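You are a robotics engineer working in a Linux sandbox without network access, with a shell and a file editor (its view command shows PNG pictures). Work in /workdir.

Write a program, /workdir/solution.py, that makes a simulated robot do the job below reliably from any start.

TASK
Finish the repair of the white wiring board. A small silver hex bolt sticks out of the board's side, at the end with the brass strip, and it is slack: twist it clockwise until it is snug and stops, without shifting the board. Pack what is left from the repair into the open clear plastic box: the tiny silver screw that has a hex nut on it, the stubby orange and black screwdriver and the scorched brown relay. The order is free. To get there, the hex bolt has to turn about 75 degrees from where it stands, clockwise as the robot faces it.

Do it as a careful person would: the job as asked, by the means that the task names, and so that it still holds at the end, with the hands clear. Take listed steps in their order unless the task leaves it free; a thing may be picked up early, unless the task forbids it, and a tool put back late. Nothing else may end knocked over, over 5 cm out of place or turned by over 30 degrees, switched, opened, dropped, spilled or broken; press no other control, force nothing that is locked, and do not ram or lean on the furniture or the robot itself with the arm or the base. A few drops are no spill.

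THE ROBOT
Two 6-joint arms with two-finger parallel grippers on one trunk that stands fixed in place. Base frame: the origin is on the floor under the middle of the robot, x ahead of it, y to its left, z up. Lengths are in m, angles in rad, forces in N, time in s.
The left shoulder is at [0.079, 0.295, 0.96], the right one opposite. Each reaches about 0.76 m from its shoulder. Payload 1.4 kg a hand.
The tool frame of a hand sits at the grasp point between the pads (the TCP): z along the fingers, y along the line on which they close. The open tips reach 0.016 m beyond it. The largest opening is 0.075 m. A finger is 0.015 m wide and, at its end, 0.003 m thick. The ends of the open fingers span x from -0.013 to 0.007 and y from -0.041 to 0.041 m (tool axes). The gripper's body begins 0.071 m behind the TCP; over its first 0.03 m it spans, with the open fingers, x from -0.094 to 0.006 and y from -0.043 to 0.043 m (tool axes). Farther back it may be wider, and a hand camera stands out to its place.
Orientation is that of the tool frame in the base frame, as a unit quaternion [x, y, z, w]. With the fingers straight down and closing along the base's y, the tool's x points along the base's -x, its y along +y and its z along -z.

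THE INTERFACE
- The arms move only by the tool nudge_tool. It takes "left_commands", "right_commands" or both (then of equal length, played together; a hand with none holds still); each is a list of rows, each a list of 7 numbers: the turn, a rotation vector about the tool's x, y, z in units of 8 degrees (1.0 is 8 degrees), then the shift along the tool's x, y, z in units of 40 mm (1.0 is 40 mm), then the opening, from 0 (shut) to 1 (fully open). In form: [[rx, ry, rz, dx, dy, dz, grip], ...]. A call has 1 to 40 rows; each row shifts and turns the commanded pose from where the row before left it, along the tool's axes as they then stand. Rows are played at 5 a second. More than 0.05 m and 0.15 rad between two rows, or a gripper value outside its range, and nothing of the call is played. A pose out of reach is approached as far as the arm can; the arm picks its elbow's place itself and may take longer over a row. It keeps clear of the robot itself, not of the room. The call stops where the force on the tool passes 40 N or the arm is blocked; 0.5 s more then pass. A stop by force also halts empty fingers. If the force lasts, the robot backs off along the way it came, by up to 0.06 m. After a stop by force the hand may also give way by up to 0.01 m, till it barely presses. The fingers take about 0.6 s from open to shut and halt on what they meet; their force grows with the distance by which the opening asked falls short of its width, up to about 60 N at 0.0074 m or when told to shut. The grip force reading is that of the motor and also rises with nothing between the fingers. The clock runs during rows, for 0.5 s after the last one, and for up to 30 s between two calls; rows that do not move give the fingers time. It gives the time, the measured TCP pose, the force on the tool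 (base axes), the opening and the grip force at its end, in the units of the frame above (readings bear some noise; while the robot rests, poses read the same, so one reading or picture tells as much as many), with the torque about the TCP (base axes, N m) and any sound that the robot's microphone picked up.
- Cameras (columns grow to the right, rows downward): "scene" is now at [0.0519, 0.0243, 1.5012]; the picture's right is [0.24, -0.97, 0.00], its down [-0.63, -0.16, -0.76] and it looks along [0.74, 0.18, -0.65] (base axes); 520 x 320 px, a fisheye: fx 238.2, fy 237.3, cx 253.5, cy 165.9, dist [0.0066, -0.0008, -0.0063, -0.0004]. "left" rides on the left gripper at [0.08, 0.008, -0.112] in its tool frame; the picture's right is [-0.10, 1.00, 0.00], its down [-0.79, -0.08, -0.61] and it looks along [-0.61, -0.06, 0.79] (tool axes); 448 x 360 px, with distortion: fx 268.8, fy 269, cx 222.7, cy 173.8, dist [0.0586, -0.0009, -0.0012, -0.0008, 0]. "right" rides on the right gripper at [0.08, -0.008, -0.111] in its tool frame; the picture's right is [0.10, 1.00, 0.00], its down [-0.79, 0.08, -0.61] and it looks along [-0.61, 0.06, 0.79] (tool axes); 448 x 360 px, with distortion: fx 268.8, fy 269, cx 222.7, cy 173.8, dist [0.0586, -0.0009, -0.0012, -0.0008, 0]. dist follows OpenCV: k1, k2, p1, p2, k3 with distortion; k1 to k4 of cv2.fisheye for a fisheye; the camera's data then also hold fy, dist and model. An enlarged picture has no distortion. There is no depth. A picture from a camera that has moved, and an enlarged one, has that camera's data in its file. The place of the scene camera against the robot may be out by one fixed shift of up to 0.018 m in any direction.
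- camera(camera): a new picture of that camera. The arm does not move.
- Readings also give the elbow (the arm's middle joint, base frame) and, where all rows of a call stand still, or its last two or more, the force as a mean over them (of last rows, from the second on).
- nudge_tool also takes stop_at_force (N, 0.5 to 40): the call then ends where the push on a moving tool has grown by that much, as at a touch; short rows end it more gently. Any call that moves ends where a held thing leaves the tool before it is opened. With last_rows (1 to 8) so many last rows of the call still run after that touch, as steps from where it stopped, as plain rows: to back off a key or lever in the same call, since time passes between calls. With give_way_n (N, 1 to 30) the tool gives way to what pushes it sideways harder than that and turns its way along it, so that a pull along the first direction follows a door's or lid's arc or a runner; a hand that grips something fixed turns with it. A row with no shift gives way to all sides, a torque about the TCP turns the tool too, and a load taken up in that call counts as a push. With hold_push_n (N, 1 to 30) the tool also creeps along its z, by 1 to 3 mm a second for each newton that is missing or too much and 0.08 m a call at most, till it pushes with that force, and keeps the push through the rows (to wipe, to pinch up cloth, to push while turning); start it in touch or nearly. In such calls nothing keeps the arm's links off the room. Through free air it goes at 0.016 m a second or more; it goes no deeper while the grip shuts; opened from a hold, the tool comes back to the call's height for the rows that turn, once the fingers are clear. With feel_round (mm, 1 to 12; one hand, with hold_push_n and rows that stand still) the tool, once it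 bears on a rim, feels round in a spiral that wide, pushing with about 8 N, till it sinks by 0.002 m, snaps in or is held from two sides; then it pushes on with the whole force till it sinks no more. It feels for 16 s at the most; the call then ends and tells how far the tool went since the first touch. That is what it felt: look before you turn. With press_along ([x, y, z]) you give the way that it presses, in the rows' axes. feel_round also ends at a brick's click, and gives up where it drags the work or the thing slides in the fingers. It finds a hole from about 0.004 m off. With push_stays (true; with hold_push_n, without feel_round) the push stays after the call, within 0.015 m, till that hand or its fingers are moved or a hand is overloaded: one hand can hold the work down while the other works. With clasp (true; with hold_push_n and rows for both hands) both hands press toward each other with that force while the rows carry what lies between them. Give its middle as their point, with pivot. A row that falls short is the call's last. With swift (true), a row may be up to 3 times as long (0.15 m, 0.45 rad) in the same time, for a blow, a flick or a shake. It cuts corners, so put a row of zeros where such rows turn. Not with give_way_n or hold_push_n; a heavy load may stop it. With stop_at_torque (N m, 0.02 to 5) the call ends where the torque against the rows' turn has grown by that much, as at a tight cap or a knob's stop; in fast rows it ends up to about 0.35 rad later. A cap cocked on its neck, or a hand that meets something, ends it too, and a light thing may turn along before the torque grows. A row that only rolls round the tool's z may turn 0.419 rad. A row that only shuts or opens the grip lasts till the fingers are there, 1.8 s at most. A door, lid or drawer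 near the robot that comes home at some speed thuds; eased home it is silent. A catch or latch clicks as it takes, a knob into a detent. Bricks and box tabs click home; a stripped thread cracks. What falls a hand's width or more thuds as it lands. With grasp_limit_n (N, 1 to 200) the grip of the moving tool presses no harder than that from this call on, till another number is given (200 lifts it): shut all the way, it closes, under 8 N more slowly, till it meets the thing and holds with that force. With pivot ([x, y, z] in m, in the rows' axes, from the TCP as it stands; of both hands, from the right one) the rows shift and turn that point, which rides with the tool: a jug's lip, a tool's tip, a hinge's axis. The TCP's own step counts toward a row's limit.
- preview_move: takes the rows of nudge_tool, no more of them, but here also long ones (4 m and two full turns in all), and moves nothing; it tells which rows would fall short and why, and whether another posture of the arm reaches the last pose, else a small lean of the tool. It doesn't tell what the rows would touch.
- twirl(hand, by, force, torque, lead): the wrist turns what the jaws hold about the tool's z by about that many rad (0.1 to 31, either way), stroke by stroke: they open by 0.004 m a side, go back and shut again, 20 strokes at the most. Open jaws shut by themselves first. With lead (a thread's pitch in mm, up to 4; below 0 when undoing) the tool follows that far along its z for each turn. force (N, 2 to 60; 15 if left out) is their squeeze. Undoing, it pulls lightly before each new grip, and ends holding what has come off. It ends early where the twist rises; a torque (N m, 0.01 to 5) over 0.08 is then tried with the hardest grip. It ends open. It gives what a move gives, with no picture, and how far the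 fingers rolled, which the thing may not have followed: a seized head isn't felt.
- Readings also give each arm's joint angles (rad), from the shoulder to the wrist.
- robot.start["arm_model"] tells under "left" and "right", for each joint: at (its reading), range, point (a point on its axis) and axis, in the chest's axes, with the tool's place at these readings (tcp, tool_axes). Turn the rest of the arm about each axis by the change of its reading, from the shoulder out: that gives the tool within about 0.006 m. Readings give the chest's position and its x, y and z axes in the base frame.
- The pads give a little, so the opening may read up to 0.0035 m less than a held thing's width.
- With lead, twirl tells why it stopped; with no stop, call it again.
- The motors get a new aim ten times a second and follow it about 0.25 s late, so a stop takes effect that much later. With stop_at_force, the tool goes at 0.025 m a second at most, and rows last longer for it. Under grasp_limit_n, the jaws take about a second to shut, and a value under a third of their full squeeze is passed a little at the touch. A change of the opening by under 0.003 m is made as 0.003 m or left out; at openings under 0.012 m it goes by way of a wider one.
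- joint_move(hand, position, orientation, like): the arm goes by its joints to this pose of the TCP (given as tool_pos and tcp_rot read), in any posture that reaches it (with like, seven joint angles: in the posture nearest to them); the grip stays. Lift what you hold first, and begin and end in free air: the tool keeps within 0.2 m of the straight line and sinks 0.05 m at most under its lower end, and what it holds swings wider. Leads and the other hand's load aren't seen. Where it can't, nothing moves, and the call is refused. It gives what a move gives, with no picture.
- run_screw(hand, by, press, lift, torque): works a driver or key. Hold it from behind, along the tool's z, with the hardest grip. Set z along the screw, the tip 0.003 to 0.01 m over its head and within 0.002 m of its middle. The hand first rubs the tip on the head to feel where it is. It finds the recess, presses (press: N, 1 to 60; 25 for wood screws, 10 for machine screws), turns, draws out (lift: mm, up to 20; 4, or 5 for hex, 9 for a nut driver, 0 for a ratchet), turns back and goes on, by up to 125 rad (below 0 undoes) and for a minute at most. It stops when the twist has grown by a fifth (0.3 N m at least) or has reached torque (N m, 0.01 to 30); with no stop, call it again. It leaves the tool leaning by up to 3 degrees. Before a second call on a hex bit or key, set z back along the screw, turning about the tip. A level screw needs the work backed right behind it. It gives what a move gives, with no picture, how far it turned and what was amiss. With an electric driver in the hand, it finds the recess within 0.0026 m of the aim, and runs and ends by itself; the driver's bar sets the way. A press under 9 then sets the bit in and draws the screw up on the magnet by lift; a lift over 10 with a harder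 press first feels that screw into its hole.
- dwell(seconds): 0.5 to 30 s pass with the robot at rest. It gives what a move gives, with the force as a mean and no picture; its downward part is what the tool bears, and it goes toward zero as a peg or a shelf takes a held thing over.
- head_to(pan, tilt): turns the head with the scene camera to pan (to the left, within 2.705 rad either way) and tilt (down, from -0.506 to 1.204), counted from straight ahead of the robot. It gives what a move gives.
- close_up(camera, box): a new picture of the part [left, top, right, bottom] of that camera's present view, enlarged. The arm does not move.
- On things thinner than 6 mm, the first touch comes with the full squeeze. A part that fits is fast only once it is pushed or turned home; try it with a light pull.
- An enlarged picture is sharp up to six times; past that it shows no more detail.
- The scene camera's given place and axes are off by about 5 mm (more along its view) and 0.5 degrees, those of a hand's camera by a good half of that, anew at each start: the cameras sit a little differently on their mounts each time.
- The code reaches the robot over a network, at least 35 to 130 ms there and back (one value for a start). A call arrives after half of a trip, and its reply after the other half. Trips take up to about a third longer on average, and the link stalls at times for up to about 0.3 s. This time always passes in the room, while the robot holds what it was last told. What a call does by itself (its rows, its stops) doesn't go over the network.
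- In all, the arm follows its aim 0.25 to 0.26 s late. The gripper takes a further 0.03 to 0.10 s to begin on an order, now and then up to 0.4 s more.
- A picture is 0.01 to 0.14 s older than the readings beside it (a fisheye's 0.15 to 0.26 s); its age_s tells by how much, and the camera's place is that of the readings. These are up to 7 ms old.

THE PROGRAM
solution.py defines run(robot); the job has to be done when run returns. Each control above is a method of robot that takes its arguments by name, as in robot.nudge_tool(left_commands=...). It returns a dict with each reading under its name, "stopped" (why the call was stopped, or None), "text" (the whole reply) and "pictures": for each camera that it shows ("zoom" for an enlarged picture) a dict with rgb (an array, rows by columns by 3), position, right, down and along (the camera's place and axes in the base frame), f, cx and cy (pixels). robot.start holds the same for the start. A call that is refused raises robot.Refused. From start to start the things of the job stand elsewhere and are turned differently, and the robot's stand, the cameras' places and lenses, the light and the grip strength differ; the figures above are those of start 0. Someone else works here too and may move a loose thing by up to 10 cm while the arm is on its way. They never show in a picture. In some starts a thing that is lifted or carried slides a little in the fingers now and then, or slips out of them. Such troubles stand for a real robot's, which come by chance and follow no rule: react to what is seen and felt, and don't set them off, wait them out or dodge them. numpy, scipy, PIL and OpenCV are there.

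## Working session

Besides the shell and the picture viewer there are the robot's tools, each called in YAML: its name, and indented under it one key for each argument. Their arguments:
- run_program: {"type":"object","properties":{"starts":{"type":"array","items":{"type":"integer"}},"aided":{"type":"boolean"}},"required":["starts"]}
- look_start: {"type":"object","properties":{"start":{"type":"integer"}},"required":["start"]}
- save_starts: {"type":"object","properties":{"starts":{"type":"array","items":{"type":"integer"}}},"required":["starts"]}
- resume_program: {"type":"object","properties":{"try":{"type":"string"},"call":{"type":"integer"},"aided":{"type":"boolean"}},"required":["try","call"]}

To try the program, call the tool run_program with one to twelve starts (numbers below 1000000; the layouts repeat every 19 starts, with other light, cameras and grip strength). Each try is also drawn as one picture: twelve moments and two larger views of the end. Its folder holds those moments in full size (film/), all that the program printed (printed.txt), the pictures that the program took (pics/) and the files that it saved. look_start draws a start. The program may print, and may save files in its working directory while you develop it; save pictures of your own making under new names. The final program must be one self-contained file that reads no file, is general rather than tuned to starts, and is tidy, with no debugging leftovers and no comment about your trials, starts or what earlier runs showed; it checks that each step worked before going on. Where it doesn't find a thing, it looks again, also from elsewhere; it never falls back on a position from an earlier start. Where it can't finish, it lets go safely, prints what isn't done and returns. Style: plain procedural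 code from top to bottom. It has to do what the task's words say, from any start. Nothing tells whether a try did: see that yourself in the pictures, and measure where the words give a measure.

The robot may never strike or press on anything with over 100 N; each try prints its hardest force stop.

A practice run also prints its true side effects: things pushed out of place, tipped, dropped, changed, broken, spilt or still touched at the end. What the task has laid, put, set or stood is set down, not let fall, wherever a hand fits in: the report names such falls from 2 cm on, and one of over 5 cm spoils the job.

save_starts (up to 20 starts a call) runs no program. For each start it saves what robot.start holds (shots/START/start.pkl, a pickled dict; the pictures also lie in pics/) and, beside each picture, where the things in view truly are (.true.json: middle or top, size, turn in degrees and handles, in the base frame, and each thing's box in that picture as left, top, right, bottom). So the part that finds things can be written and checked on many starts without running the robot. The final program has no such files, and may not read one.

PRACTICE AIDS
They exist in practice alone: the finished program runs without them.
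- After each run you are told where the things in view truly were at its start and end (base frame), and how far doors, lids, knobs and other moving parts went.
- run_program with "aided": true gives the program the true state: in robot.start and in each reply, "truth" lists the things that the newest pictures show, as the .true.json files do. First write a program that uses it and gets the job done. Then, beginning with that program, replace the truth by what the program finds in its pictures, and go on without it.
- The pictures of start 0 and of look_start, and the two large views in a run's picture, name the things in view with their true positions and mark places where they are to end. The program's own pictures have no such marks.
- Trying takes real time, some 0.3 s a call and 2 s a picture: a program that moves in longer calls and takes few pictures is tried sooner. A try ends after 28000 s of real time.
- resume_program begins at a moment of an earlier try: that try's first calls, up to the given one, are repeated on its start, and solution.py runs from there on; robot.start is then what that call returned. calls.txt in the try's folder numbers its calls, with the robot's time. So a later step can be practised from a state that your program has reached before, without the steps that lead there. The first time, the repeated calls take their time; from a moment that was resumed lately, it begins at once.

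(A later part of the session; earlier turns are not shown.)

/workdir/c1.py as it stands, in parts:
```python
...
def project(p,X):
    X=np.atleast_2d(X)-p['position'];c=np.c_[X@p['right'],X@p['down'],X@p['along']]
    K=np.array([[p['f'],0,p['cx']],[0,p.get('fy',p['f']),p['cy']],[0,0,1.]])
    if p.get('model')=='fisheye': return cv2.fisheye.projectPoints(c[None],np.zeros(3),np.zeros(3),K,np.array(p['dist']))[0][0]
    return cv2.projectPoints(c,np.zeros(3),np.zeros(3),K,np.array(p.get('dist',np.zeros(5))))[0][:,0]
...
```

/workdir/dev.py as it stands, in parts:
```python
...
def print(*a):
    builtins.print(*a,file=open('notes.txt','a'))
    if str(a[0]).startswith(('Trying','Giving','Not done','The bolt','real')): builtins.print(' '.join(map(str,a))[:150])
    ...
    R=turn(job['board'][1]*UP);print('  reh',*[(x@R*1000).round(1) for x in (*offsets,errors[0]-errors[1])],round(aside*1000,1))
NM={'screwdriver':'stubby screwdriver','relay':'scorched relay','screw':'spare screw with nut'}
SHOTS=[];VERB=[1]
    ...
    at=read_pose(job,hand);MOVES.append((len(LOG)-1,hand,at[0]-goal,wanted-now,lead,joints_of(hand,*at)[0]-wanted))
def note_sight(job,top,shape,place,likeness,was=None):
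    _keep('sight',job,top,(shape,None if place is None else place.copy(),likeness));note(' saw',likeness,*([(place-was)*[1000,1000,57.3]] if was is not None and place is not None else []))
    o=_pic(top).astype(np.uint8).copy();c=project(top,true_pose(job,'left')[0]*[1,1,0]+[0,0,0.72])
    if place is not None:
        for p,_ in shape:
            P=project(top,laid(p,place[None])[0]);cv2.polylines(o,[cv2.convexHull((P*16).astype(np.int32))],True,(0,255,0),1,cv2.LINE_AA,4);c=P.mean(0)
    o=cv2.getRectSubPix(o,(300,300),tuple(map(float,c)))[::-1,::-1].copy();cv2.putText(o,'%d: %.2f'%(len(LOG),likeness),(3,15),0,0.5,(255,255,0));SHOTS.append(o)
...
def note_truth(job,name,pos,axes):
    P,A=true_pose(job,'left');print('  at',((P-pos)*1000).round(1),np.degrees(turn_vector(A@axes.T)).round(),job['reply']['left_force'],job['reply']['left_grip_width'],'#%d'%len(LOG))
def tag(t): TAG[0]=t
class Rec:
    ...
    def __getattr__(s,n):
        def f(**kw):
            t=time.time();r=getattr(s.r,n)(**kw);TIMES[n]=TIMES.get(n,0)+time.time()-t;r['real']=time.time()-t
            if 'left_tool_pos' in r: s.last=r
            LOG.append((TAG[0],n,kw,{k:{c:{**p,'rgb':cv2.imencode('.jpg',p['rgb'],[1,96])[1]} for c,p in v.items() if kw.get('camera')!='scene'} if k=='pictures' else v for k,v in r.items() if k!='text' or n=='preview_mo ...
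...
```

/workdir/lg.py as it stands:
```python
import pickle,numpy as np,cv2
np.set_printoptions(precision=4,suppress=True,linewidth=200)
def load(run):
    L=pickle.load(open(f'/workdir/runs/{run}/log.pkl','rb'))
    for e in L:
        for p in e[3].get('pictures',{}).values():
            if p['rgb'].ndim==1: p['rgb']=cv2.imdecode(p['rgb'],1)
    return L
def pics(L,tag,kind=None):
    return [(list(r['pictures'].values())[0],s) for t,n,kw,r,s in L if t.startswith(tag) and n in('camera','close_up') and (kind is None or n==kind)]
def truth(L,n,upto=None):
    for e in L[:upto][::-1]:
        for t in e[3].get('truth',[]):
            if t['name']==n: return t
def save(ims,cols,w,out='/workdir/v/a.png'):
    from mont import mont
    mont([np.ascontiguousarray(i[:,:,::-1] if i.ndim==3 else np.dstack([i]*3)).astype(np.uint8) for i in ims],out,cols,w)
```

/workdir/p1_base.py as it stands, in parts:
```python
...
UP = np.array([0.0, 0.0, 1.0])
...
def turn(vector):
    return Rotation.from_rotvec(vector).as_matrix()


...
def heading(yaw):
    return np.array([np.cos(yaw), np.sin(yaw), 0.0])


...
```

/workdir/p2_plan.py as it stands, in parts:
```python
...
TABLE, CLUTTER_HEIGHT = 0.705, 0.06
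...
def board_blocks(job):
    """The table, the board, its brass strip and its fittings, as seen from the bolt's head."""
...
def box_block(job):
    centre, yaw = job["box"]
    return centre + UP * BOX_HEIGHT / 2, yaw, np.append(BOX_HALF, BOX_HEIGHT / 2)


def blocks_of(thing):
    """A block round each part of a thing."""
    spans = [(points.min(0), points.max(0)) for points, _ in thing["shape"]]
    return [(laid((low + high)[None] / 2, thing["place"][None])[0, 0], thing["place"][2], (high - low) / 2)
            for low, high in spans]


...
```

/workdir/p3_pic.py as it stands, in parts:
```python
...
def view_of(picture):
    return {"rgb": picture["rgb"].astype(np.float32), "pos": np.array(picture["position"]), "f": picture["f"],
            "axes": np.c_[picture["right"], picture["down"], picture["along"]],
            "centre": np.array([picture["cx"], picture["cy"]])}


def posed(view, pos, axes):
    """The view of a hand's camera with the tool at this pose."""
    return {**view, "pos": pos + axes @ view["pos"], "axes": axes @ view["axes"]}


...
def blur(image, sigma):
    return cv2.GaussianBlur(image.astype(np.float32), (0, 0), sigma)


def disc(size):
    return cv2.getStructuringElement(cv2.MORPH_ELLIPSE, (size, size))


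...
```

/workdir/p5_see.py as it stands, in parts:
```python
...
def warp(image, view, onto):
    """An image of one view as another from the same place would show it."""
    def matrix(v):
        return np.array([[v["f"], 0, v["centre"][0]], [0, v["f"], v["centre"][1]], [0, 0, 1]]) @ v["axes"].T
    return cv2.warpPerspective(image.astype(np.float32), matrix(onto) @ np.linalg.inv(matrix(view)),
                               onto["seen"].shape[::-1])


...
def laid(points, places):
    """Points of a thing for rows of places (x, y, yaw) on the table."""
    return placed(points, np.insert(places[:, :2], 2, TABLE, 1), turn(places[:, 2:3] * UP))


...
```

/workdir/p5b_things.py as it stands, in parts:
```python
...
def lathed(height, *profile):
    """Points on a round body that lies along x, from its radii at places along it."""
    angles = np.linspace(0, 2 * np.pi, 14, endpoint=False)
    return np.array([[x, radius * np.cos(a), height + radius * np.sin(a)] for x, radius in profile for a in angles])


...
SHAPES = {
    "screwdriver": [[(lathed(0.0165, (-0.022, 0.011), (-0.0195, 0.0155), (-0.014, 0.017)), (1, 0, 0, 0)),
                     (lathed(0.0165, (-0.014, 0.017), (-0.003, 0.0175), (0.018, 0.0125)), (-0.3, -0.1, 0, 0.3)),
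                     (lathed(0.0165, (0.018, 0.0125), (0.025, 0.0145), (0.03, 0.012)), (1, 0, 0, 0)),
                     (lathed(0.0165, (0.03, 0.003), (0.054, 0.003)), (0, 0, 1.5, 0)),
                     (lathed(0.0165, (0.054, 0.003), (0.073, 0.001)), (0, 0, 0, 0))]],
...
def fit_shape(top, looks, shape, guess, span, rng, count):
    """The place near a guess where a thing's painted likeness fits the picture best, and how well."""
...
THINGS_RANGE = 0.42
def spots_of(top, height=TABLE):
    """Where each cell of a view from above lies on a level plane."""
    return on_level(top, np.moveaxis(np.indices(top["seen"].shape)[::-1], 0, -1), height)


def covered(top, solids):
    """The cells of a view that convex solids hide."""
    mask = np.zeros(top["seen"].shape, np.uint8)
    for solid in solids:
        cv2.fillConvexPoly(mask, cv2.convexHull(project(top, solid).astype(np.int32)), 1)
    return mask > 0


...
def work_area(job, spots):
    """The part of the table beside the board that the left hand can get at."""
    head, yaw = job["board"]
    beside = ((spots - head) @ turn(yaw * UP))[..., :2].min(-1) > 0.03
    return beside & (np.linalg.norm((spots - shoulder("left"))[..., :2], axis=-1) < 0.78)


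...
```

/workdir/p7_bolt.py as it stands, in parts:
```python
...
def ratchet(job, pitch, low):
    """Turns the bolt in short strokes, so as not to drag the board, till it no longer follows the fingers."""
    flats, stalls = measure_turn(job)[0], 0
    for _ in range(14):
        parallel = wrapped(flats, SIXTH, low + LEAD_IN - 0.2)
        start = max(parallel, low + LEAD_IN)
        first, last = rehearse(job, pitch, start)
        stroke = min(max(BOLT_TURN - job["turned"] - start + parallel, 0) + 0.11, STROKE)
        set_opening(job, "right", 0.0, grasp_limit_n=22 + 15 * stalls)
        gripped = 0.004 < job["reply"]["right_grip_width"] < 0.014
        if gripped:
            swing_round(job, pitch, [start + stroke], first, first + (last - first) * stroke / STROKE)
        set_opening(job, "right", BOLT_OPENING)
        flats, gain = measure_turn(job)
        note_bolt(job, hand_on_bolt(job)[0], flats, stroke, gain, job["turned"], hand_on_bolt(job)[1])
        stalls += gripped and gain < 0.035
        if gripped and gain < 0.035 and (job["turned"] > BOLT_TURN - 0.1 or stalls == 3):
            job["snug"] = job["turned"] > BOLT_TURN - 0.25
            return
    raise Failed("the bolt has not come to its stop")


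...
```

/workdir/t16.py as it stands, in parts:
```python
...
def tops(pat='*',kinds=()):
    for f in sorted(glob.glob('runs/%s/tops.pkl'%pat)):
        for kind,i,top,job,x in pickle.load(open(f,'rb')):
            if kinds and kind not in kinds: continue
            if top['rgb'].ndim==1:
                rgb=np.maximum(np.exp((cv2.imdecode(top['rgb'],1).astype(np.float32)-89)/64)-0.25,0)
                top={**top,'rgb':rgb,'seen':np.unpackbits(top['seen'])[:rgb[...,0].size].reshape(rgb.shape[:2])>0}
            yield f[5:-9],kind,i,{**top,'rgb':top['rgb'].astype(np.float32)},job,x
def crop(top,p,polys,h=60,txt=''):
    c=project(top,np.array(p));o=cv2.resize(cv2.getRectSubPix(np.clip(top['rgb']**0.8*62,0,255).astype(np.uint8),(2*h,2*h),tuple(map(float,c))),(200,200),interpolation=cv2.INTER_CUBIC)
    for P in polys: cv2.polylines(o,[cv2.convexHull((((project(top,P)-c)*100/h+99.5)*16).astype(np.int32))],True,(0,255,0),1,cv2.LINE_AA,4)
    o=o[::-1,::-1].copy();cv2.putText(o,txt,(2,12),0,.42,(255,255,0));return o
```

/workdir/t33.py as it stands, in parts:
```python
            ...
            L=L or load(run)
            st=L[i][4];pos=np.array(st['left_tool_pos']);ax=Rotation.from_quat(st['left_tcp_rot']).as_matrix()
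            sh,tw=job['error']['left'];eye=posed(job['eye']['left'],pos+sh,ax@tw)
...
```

```bash
cd /workdir && ls -la runs/019_start105 | head -30; cut -c1-170 runs/019_start105/notes.txt | head -70; for s in 3 8 106; do echo == $s; grep -v "^locate\|^survey\|^grasp plan" runs/019_start$s/notes.txt | cut -c1-150; done
```

```text
total 136868
drwxr-xr-x  4 agent agent      4096 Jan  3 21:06 .
drwxr-xr-x 51 agent agent      4096 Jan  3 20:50 ..
-rw-r--r--  1 agent agent      6368 Jan  1  1970 calls.txt
drwxr-xr-x  2 agent agent      4096 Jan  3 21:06 film
-rw-r--r--  1 agent agent   1786470 Jan  1  1970 film.png
-rw-r--r--  1 agent agent   4077164 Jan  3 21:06 log.pkl
-rw-r--r--  1 agent agent      6617 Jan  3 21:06 moves.pkl
-rw-r--r--  1 agent agent      3252 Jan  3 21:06 notes.txt
drwxr-xr-x  2 agent agent     20480 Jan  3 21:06 pics
-rw-r--r--  1 agent agent       644 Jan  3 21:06 printed.txt
-rw-r--r--  1 agent agent    277371 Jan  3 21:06 shots.jpg
-rw-r--r--  1 agent agent     87300 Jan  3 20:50 solution.py
-rw-r--r--  1 agent agent    521335 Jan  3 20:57 survey137.jpg
-rw-r--r--  1 agent agent    521493 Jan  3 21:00 survey182.jpg
-rw-r--r--  1 agent agent    521322 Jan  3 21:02 survey227.jpg
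-rw-r--r--  1 agent agent    521367 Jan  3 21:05 survey279.jpg
-rw-r--r--  1 agent agent    521499 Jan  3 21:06 survey307.jpg
-rw-r--r--  1 agent agent    520279 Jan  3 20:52 survey41.jpg
-rw-r--r--  1 agent agent    520723 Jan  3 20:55 survey93.jpg
-rw-r--r--  1 agent agent 130186427 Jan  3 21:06 tops.pkl
survey -13.32 [328 139  47] box [342 429  42] 0.35
survey -13.32 [326 140  46] box [340 431  41] 0.36
survey -13.32 [329 138  47] box [344 429  41] 0.64
things screwdriver [190 619 321] 0.73 relay [348 626 300] 0.83
locate [84 84 84] [ 16 -15 -13] [ 3 -3  5]
 saw 0.7
grasp plan screw [ 0  4  0  0  1 11] 0.15
locate [80 80 79] [ 14 -14  -2] [ 2 -3  5]
locate [84 84 84] [ 14 -14   0] [ 2 -3  5]
  at [-1.  -0.2 -0.1] [ 0.  0. -0.] [0.0, 0.9, 1.6] 0.0286 #55
grip 8.6
held 0.0086 [0.164 0.514 0.793]
dropped [0.186 0.488 0.709]
survey -13.32 [327 138  47] box [343 429  40] 0.36
survey -13.32 [326 140  46] box [340 431  41] 0.36
survey -13.32 [329 138  47] box [344 429  42] 0.63
things screwdriver [189 618 322] 0.73 relay [348 626 302] 0.82
grasp plan screw [ 0 10  0  0  0 11] 0.09
locate [78 78 78] [ 13 -12  -2] [ 2 -3  6]
locate [80 80 80] [ 13 -12  -3] [ 3 -3  6]
  at [ 0.3 -0.5 -0.1] [ 0. -0. -0.] [0.4, 0.8, 2.1] 0.0275 #104
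grip 8.1
Trying again, as the left hand was stopped: stopped in row 8 (left hand): the held thing left the tool; the commanded pose is now the measured one
survey -13.32 [327 139  46] box [342 430  40] 0.35
survey -13.32 [325 140  46] box [340 431  41] 0.36
survey -13.32 [329 138  46] box [344 429  42] 0.62
things screwdriver [190 619 322] 0.73 relay [347 626 303] 0.82
grasp plan screw [  0  91 -13   0  -1  11] 0.2
locate [70 70 70] [ 18 -14  -7] [ 1 -5  4]
locate [92 92 92] [ 21 -11  -7] [ 2 -3  4]
  at [ 0.5 -1.   1.6] [-0. -0.  0.] [-0.5, -0.2, 1.9] 0.0281 #148
grip 0.0
Trying again, as the fingers have no firm hold of the screw
survey -13.32 [327 138  47] box [342 431  41] 0.32
survey -13.32 [326 140  46] box [340 431  41] 0.36
survey -13.32 [329 138  47] box [344 429  41] 0.62
things screwdriver [190 619 321] 0.73 relay [348 626 303] 0.83
grasp plan screw [  0  89 -14   0  -1  11] 0.21
locate [66 66 65] [ 22 -14  -7] [ 1 -3  4]
locate [102 102 102] [ 25 -13  -6] [ 2 -2  4]
  at [-0.2  0.3 -1. ] [-0. -0.  0.] [-0.6, -2.2, 1.8] 0.0284 #194
Trying again, as the left hand was stopped: stopped in row 1 (left hand): the held thing left the tool; the commanded pose is now the measured one
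survey -13.32 [327 139  46] box [342 430  40] 0.36
survey -13.32 [325 140  46] box [340 431  40] 0.35
survey -13.32 [329 138  47] box [344 429  41] 0.64
things screwdriver [190 619 322] 0.73 relay [347 626 302] 0.82
grasp plan screw [  0  97 -17   0  -2  11] 0.25
locate [72 72 72] [ 19 -13   0] [3 0 6]
  at [0.7 3.1 1.5] [-0. -2.  1.] [2.5, 2.9, 6.7] 0.0281 #245
grip 0.0
Trying again, as the fingers have no firm hold of the screw
survey -13.32 [327 139  47] box [343 429  41] 0.35
survey -13.32 [325 140  46] box [340 431  40] 0.37
survey -13.32 [329 138  47] box [344 429  42] 0.64
things screwdriver [190 619 321] 0.73 relay [347 626 301] 0.83
survey -13.32 [327 139  46] box [343 429  40] 0.37
survey -13.32 [325 140  46] box [340 431  40] 0.36
survey -13.32 [329 138  47] box [344 429  42] 0.62
things screwdriver [190 619 322] 0.73 relay [347 626 303] 0.83
Not done: the screwdriver is not in the box; the relay is not in the box; the screw is not in the box; the bolt is not known to be snug, it has turned by 0 degrees.
real s 968 {'nudge': 501, 'close': 180, 'head_': 115, 'dwell': 16, 'camer': 1}
== 3
things screwdriver [381 487 166] 0.8 relay [462 557 296] 0.76 screw [255 452   0] 0.56
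Trying again, as toppled
things screwdriver [380 487 165] 0.79 relay [461 558 296] 0.76
  at [ 0.9  1.  -0.5] [0. 0. 0.] [-0.1, 0.5, 1.7] 0.0307 #61
grip 8.2
held 0.0082 [0.255 0.469 0.789]
Trying again, as the left hand was stopped: stopped in row 5 (left hand): the held thing left the tool; the commanded pose is now the measured one
things screwdriver [380 487 165] 0.79 relay [461 558 297] 0.76 screw [252 507   0] 0.39
  at [1.3 0.6 0.9] [ 0. -0. -0.] [0.8, -0.4, 1.7] 0.0278 #87
grip 9.0
held 0.009 [0.252 0.529 0.791]
dropped [0.251 0.531 0.712]
things screwdriver [380 487 165] 0.79 relay [462 557 295] 0.75 screw [249 518   0] 0.89
things screwdriver [380 487 166] 0.79 relay [461 558 299] 0.76 screw [249 518   0] 0.86
Not done: the screwdriver is not in the box; the relay is not in the box; the screw is not in the box; the bolt is not known to be snug, it has turned
real s 459 {'nudge': 304, 'close': 54, 'head_': 2, 'dwell': 9, 'camer': 1}
== 8
things screwdriver [549 213 157] 0.77 relay [657 176 257] 0.73 screw [453 161   0] 0.8
Trying again, as toppled
things screwdriver [549 213 157] 0.77 relay [657 176 257] 0.73
  at [ 0.5  0.2 -0.1] [-0. -0. -1.] [-2.5, 0.4, 1.6] 0.0281 #65
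grip 4.6
Trying again, as the fingers have no firm hold of the screw
things screwdriver [549 213 158] 0.77 relay [657 176 257] 0.73
  at [ 0.  -0.5  0.5] [-0. -0. -0.] [-2.2, 0.6, 1.9] 0.0308 #92
Trying again, as the left hand was stopped: stopped in row 2 (left hand): the force on the tool passed its limit at 40 N (the readings are from after 
things screwdriver [549 212 157] 0.77 relay [657 176 256] 0.74 screw [451 170   0] 0.9
  at [-0.9 -0.5 -1.9] [-0.  0. -0.] [0.8, -0.3, 0.1] 0.0289 #119
grip 9.1
held 0.0091 [0.451 0.191 0.791]
dropped [0.454 0.192 0.712]
things screwdriver [549 213 158] 0.77 relay [657 176 257] 0.73 screw [453 181   0] 0.99
things screwdriver [549 213 157] 0.77 relay [657 177 259] 0.73 screw [453 181   0] 1.0
Not done: the screwdriver is not in the box; the relay is not in the box; the screw is not in the box; the bolt is not known to be snug, it has turned
real s 487 {'nudge': 298, 'close': 67, 'head_': 2, 'dwell': 9, 'camer': 1}
== 106
things screwdriver [470 115  57] 0.74 relay [594 150 303] 0.75 screw [425  58   0] 0.8
Trying again, as toppled
things screwdriver [470 115  56] 0.74 relay [594 150 303] 0.75
  at [-0.4  0.2 -0.5] [ 0.  0. -0.] [-1.1, 0.7, 2.1] 0.0278 #64
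grip 0.0
Trying again, as the fingers have no firm hold of the screw
things screwdriver [470 115  57] 0.74 relay [594 151 301] 0.75
  at [-0.1 -0.4 -1.1] [0. 0. 0.] [-1.0, 0.4, 1.6] 0.0293 #92
grip 8.7
held 0.0087 [0.414 0.102 0.791]
dropped [0.415 0.114 0.709]
things screwdriver [470 115  57] 0.74 relay [594 151 297] 0.75 screw [416 108   0] 0.29
things screwdriver [470 115  56] 0.74 relay [594 151 301] 0.75 screw [416 108   0] 0.27
Not done: the screwdriver is not in the box; the relay is not in the box; the screw is not in the box; the bolt is not known to be snug, it has turned
real s 408 {'nudge': 272, 'close': 50, 'head_': 2, 'dwell': 7, 'camer': 1}
```

```bash
cd /workdir && cat > t36.py <<'EOF'
exec(open('t16.py').read())
from lg import load
import itertools
D=[]
for run,g in itertools.groupby(tops('019*',('wide','zoom','survey')),key=lambda t:t[0]):
    L=load(run)
    for run,kind,i,top,job,x in g:
        if kind=='survey':
            if x is None: 
                if 'screw' not in job['things']: continue
                x=(job['things']['screw']['place'],0.712)
        v=None
        if kind!='survey':
            j=i-(kind=='wide');st=L[j][4];pos=np.array(st['left_tool_pos']);ax=Rotation.from_quat(st['left_tcp_rot']).as_matrix()
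            sh,tw=job['error']['left'];eye=posed(job['eye']['left'],pos+sh,ax@tw)
            v=view_of(L[j][3]['pictures']['zoom']);v={**v,'pos':eye['pos'],'axes':eye['axes'],'rgb':v['rgb'].astype(np.uint8)}
        tr=[t for e in L[:i+1] for t in e[3].get('truth',[]) if 'spare screw' in t['name']]
        c=project(top,np.r_[x[0][:2],TABLE+.007]).round().astype(int)-70;M=np.c_[np.eye(2),-c]
        t={**top,'rgb':cv2.warpAffine(top['rgb'],M,(140,140)).astype(np.float16),'seen':cv2.warpAffine(top['seen'].astype(np.uint8),M,(140,140))>0,'centre':top['centre']-c}
        D.append(dict(run=run[9:],kind=kind,i=i,top=t,view=v if kind=='zoom' else None,place=x[0],z=x[1],truth=tr[-1] if tr else None))
pickle.dump(D,open('S.pkl','wb'))
ims=[]
for d in D:
    if d['kind']=='zoom':
        v=d['view'];c=project(v,np.r_[d['place'][:2],d['z']]);o=cv2.getRectSubPix(v['rgb'],(150,150),tuple(map(float,c))).copy()
        cv2.putText(o,'%s %d t%s'%(d['run'],d['i'],d['truth']['tilt']),(2,12),0,.42,(255,255,0));ims.append(o)
save(ims,10,160);print(len(D),len(ims))
EOF
python3 t36.py; ls -la S.pkl
```

```text
150 54
-rw-r--r-- 1 agent agent 46659070 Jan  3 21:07 S.pkl
```

View /workdir/v/a.png

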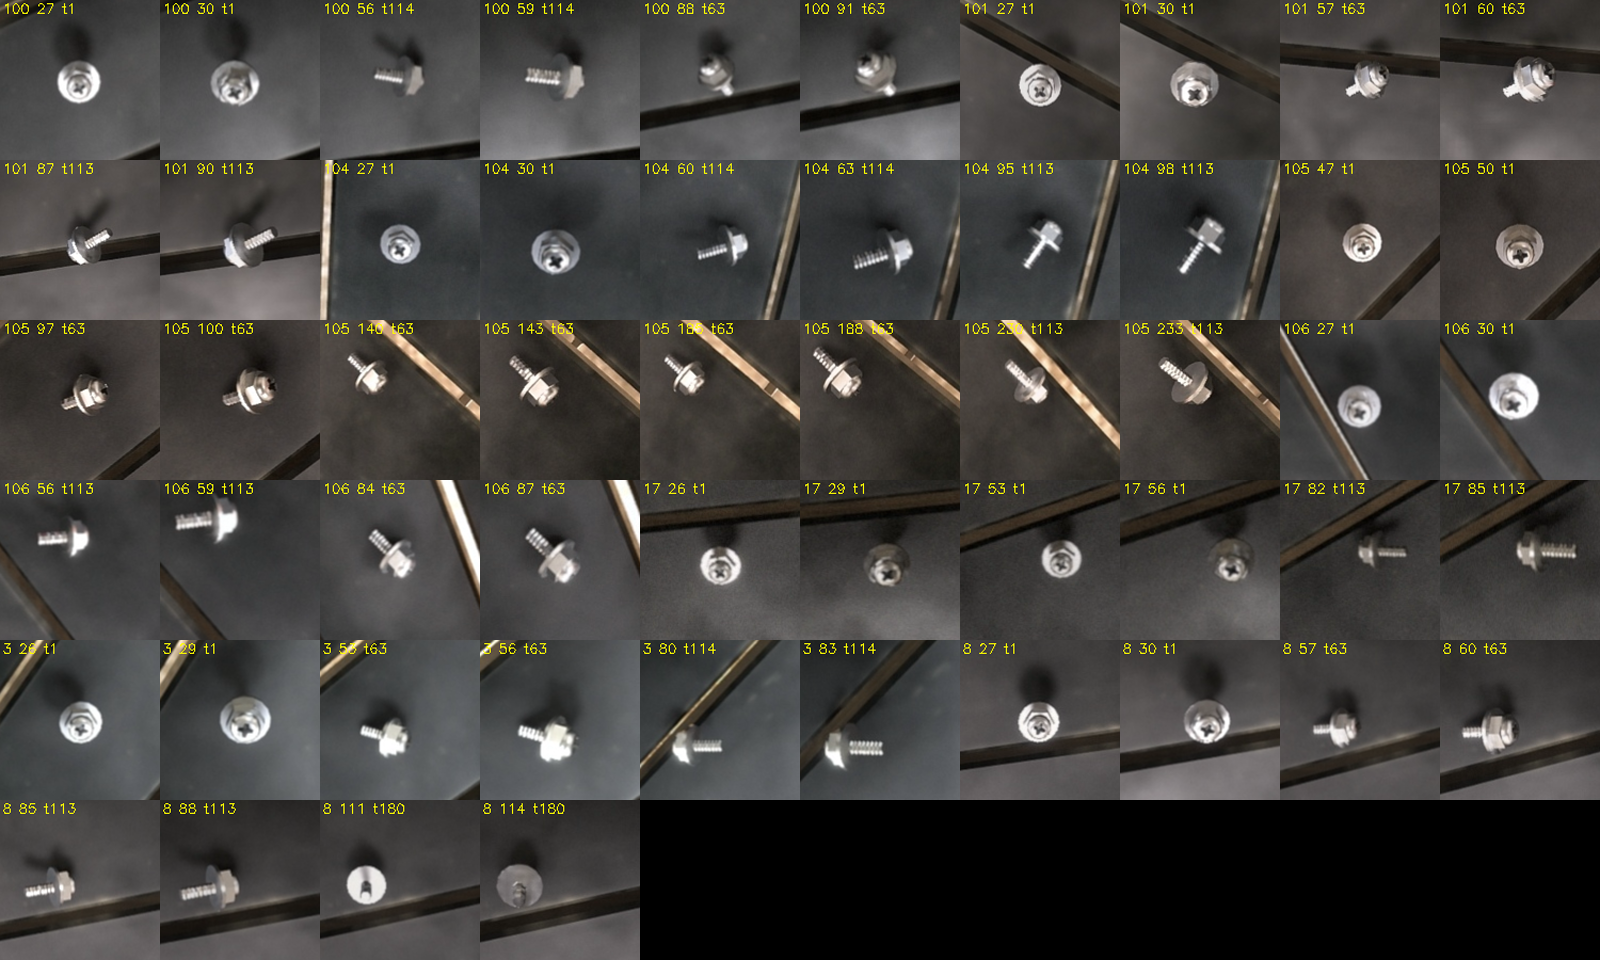

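View /workdir/runs/019_start105/survey41.jpg

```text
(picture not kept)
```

```bash
cd /workdir && cat > t37.py <<'EOF'
from lg import *
import glob,sys
ims=[]
for run in sorted(glob.glob('runs/'+sys.argv[1])):
    run=run[5:];L=load(run)
    for i,e in enumerate(L):
        if e[2].get('grasp_limit_n')==15:
            lost=any('left the tool' in (x[3]['stopped'] or '') for x in L[i:i+6])
            for j in (i-1,i+1):
                p=L[j][3].get('pictures',{}).get('zoom')
                o=cv2.resize(p['rgb'][60:340,84:364],(160,160),interpolation=cv2.INTER_AREA) if p else np.zeros((160,160,3),np.uint8)
                cv2.putText(o,'%s %d'%(run[9:],i) if j<i else '%.1f %s'%(e[3]['left_grip_width']*1000,'LOST'*lost),(2,12),0,.45,(255,255,0));ims.append(o)
save(ims,10,160)
EOF
python3 t37.py '019*'
```

```text
(no output)
```

View /workdir/v/a.png

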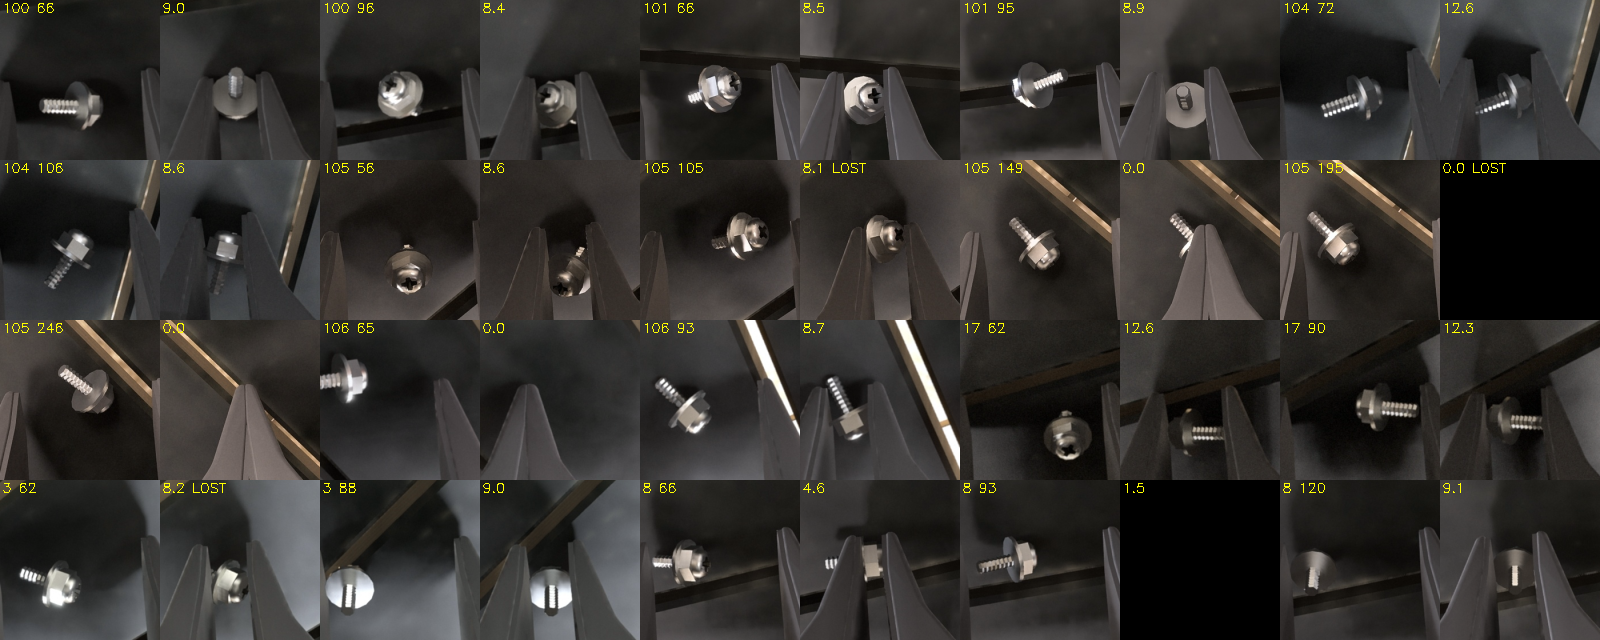

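```bash
cd /workdir && cat > n1.py <<'EOF'
def screw_shape(tilt):
    """The shank, the washer, and the nut with the head, leaning from upright by the tilt."""
    profiles = [((-0.008, 0.0015), (0, 0.0015)), ((-0.0004, 0.005), (0.0004, 0.005)),
                ((0, 0.0037), (0.003, 0.0037), (0.0058, 0.002))]
    parts = [lathed(0.0, *profile) @ turn([0, np.pi / 2 - tilt, 0]) for profile in profiles]
    return [(part - UP * np.vstack(parts)[:, 2].min(), (weight, 0, 0, 0)) for part, weight in zip(parts, (1, 0.6, 1))]


def lumps(rgb, length):
    """By how much, in the logarithm, things that hold no line of this length are lighter than their surroundings."""
    light = np.log(blur(rgb.min(2), length / 45) + 0.3)
    middle, lines = np.full(2, length // 2), []
    for angle in np.arange(24) * np.pi / 24:
        end = np.round(length // 2 * heading(angle)[:2]).astype(int)
        line = cv2.line(np.zeros(2 * middle + 1, np.uint8), (middle - end).tolist(), (middle + end).tolist(), 1)
        lines.append(cv2.morphologyEx(cv2.dilate(light, disc(3)), cv2.MORPH_OPEN, line))
    return np.maximum(light - np.max(lines, 0), 0)


def fit_screw(view, guess, reach, rng):
    """How the screw rests near a guessed place in an enlarged picture."""
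    lump = cv2.morphologyEx(lumps(view["rgb"] / np.median(view["rgb"]), 61), cv2.MORPH_CLOSE, disc(5))
    looks = (np.clip(lump / 0.08 - 1, -1, 1) * view["seen"])[..., None] * np.float32([1, 0, 0, 0])
    spots = spots_of(view, TABLE + SCREW_MIDDLE)
    score = (blur(looks[..., 0], 9) + 1) * (np.linalg.norm(spots[..., :2] - guess[:2], axis=-1) < reach) * view["seen"]
    guess = spots.reshape(-1, 3)[score.argmax()] * [1, 1, 0]
    found = [(shape, *fit_shape(view, looks, shape, guess, np.array([0.004, 0.004, 3.4]), rng, 500))
             for shape in SHAPES["screw"]]
    shape, place, likeness = max(found, key=lambda one: one[2] + 0.03 * (one[0] is SHAPES["screw"][0]))
    return {"shape": shape, "place": place, "likeness": likeness, 'all':[f[2] for f in found],'looks':looks}
SCREW_MIDDLE=0.007
SHAPES["screw"]=[screw_shape(t) for t in (0,1.1,1.97)]
EOF
cat > t38.py <<'EOF'
exec(open('t16.py').read());exec(open('n1.py').read())
D=pickle.load(open('S.pkl','rb'));rng=np.random.default_rng(0);ims=[];neg=[];t0=time.time()
for d in D:
    if d['kind']!='zoom': continue
    v=d['view'];P=np.r_[d['place'][:2],d['z']];k=2800*np.linalg.norm(P-v['pos'])/v['f']
    rgb=cv2.resize(v['rgb'],None,fx=k,fy=k,interpolation=cv2.INTER_LINEAR).astype(np.float32)
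    v={**v,'rgb':rgb,'f':v['f']*k,'centre':(v['centre']+.5)*k-.5,'seen':np.ones(rgb.shape[:2],bool)}
    v['seen']=warp(d['top']['seen'],d['top'],v)>0.5
    t=fit_screw(v,d['place'],0.022,rng)
    c=project(v,np.r_[t['place'][:2],d['z']])
    a=cv2.resize(cv2.getRectSubPix(rgb.astype(np.uint8),(64,64),tuple(map(float,c))),(160,160),interpolation=cv2.INTER_CUBIC)
    if len(sys.argv)>1: a=cv2.resize(cv2.getRectSubPix(np.dstack([t['looks'][...,0]*127+128]*3).astype(np.uint8),(64,64),tuple(map(float,c))),(160,160))
    for p,_ in t['shape']: cv2.polylines(a,[cv2.convexHull((((project(v,laid(p,t['place'][None])[0])-c)*2.5+79.5)*16).astype(np.int32))],True,(0,255,0),1,cv2.LINE_AA,4)
    cv2.putText(a,'%s t%s'%(d['run'],d['truth']['tilt']),(2,12),0,.45,(255,255,0));cv2.putText(a,' '.join('%d'%(x*100) for x in t['all']),(2,155),0,.45,(255,255,0));ims.append(a)
    g=d['place']+0.04*np.r_[(v['axes'][:,0]*rng.choice([-.7,.7])-.7*v['axes'][:,1])[:2],0];neg.append(fit_screw(v,g,0.022,rng)['likeness'])
print(np.sort(neg)[-12:],time.time()-t0);save(ims,10,160)
EOF
python3 t38.py
```

```text
[0.0398 0.0427 0.0545 0.0574 0.0592 0.0897 0.1186 0.128  0.1615 0.3357 0.7827 0.7986] 29.735638856887817
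```

View /workdir/v/a.png

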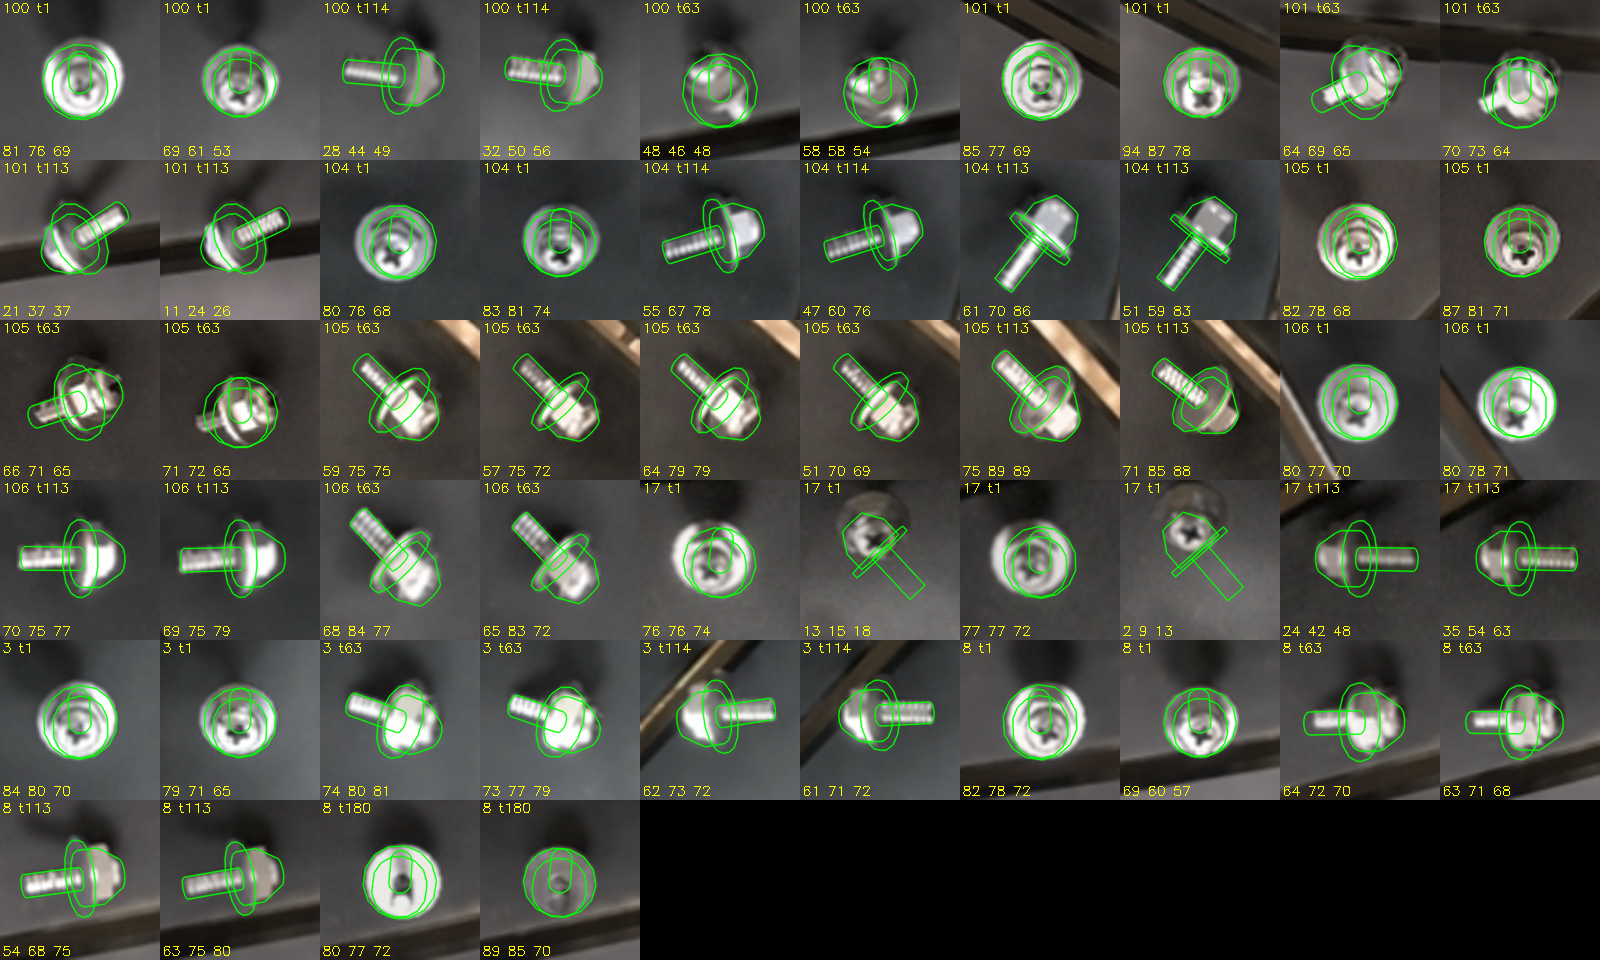

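```bash
cd /workdir && cat > t39.py <<'EOF'
exec(open('t16.py').read());exec(open('n1.py').read())
R=[]
for run,kind,i,top,job,x in tops('019*',('wide','survey','sight')):
    if kind=='survey' and x is None: x=(job['things']['screw']['place'],) if 'screw' in job['things'] else (np.zeros(3),)
    if kind=='sight': x=(x[1],)
    others=[b for n,t in job['things'].items() if n!='screw' for b in blocks_of(t)]
    top={**top,'seen':top['seen']&~covered(top,map(corners_of,others))}
    spots=spots_of(top,TABLE+.007)
    area=work_area(job,spots)&(np.linalg.norm(spots-job['box'][0],axis=-1)<THINGS_RANGE)&~covered(top,map(corners_of,board_blocks(job)[1:]+[box_block(job)]))
    inside = ndimage.distance_transform_edt(np.pad(top["seen"], 1))[1:-1, 1:-1] > 9.5
    lump=np.minimum(lumps(top['rgb'],21),1)*top['seen'];score=blur(lump,2.5)
    even = cv2.medianBlur(np.clip(50 * np.log(top["rgb"] + 0.3) + 100, 0, 255).astype(np.uint8), 7) / 50 - 2
    ring = cv2.circle(np.zeros((33, 33), np.uint8), (16, 16), 13, 1, 5)
    around = cv2.dilate(np.where(top["seen"], even.mean(2), 0), ring);mid=blur(even.min(2),2.5)
    ring2=cv2.circle(np.zeros((51,51),np.uint8),(25,25),19,1,10);near=cv2.dilate(score,ring2)
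    for r,c in np.argwhere((score==cv2.dilate(score,disc(21)))&(score>.05)&area&inside):
        R.append((run[9:],kind,i,np.linalg.norm(spots[r,c,:2]-x[0][:2])<.016,score[r,c],around[r,c],mid[r,c],near[r,c],crop(top,spots[r,c],[],25)))
pickle.dump(R,open('R.pkl','wb'))
EOF
time python3 t39.py; cat > t40.py <<'EOF'
import pickle,numpy as np,cv2
from lg import save
np.set_printoptions(precision=2)
R=pickle.load(open('R.pkl','rb'));ims=[]
for kind in ('survey','wide'):
    f=lambda r:r[4]-r[7]-0.5*max(r[5]-0.55,0)
    T=sorted([r for r in R if r[1]==kind and r[3]],key=f);F=sorted([r for r in R if r[1]==kind and not r[3]],key=lambda r:-f(r))
    print(kind,len(T),len(F),np.array([f(r) for r in T]),np.array([f(r) for r in F[:30]]))
    seen={};F=[r for r in F if seen.setdefault(r[0],[]).append(1) or len(seen[r[0]])<4]
    for r in T[:10]+F[:20]:
        o=r[8].copy();cv2.putText(o,'%s %d %.2f'%(r[0],r[3],f(r)),(2,16),0,.6,(255,255,0));cv2.putText(o,'%.2f %.2f %.2f %.2f'%r[4:8],(2,195),0,.55,(255,255,0));ims.append(o)
save(ims,10,160)
EOF
python3 t40.py
```

```text
survey 38 1103 [-0.34  0.04  0.24  0.25  0.25  0.29  0.3   0.3   0.33  0.33  0.33  0.36  0.4   0.45  0.46  0.48  0.49  0.54  0.56  0.57  0.58  0.59  0.59  0.61  0.64  0.64  0.65  0.66  0.66  0.66  0.72  0.79  0.79
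  0.8   0.81  0.82  0.82  0.84] [0.61 0.58 0.18 0.17 0.15 0.15 0.14 0.12 0.12 0.12 0.12 0.12 0.12 0.11 0.09 0.09 0.08 0.07 0.07 0.07 0.07 0.07 0.07 0.07 0.06 0.06 0.06 0.06 0.06 0.06]
wide 54 174 [-0.1  -0.04 -0.01 -0.    0.08  0.15  0.16  0.16  0.18  0.2   0.2   0.25  0.26  0.27  0.28  0.31  0.32  0.35  0.37  0.38  0.39  0.4   0.41  0.41  0.41  0.42  0.43  0.44  0.45  0.46  0.48  0.48  0.49
  0.49  0.5   0.51  0.52  0.53  0.54  0.54  0.56  0.56  0.57  0.57  0.57  0.57  0.58  0.59  0.6   0.62  0.65  0.69  0.7   0.76] [0.14 0.14 0.09 0.09 0.08 0.07 0.07 0.06 0.06 0.06 0.06 0.06 0.06 0.05 0.05 0.05 0.05 0.05 0.05 0.05 0.05 0.05 0.05 0.05 0.05 0.05 0.05 0.05 0.05 0.05]
real	1m41.624s
user	1m33.455s
sys	0m8.197s
```

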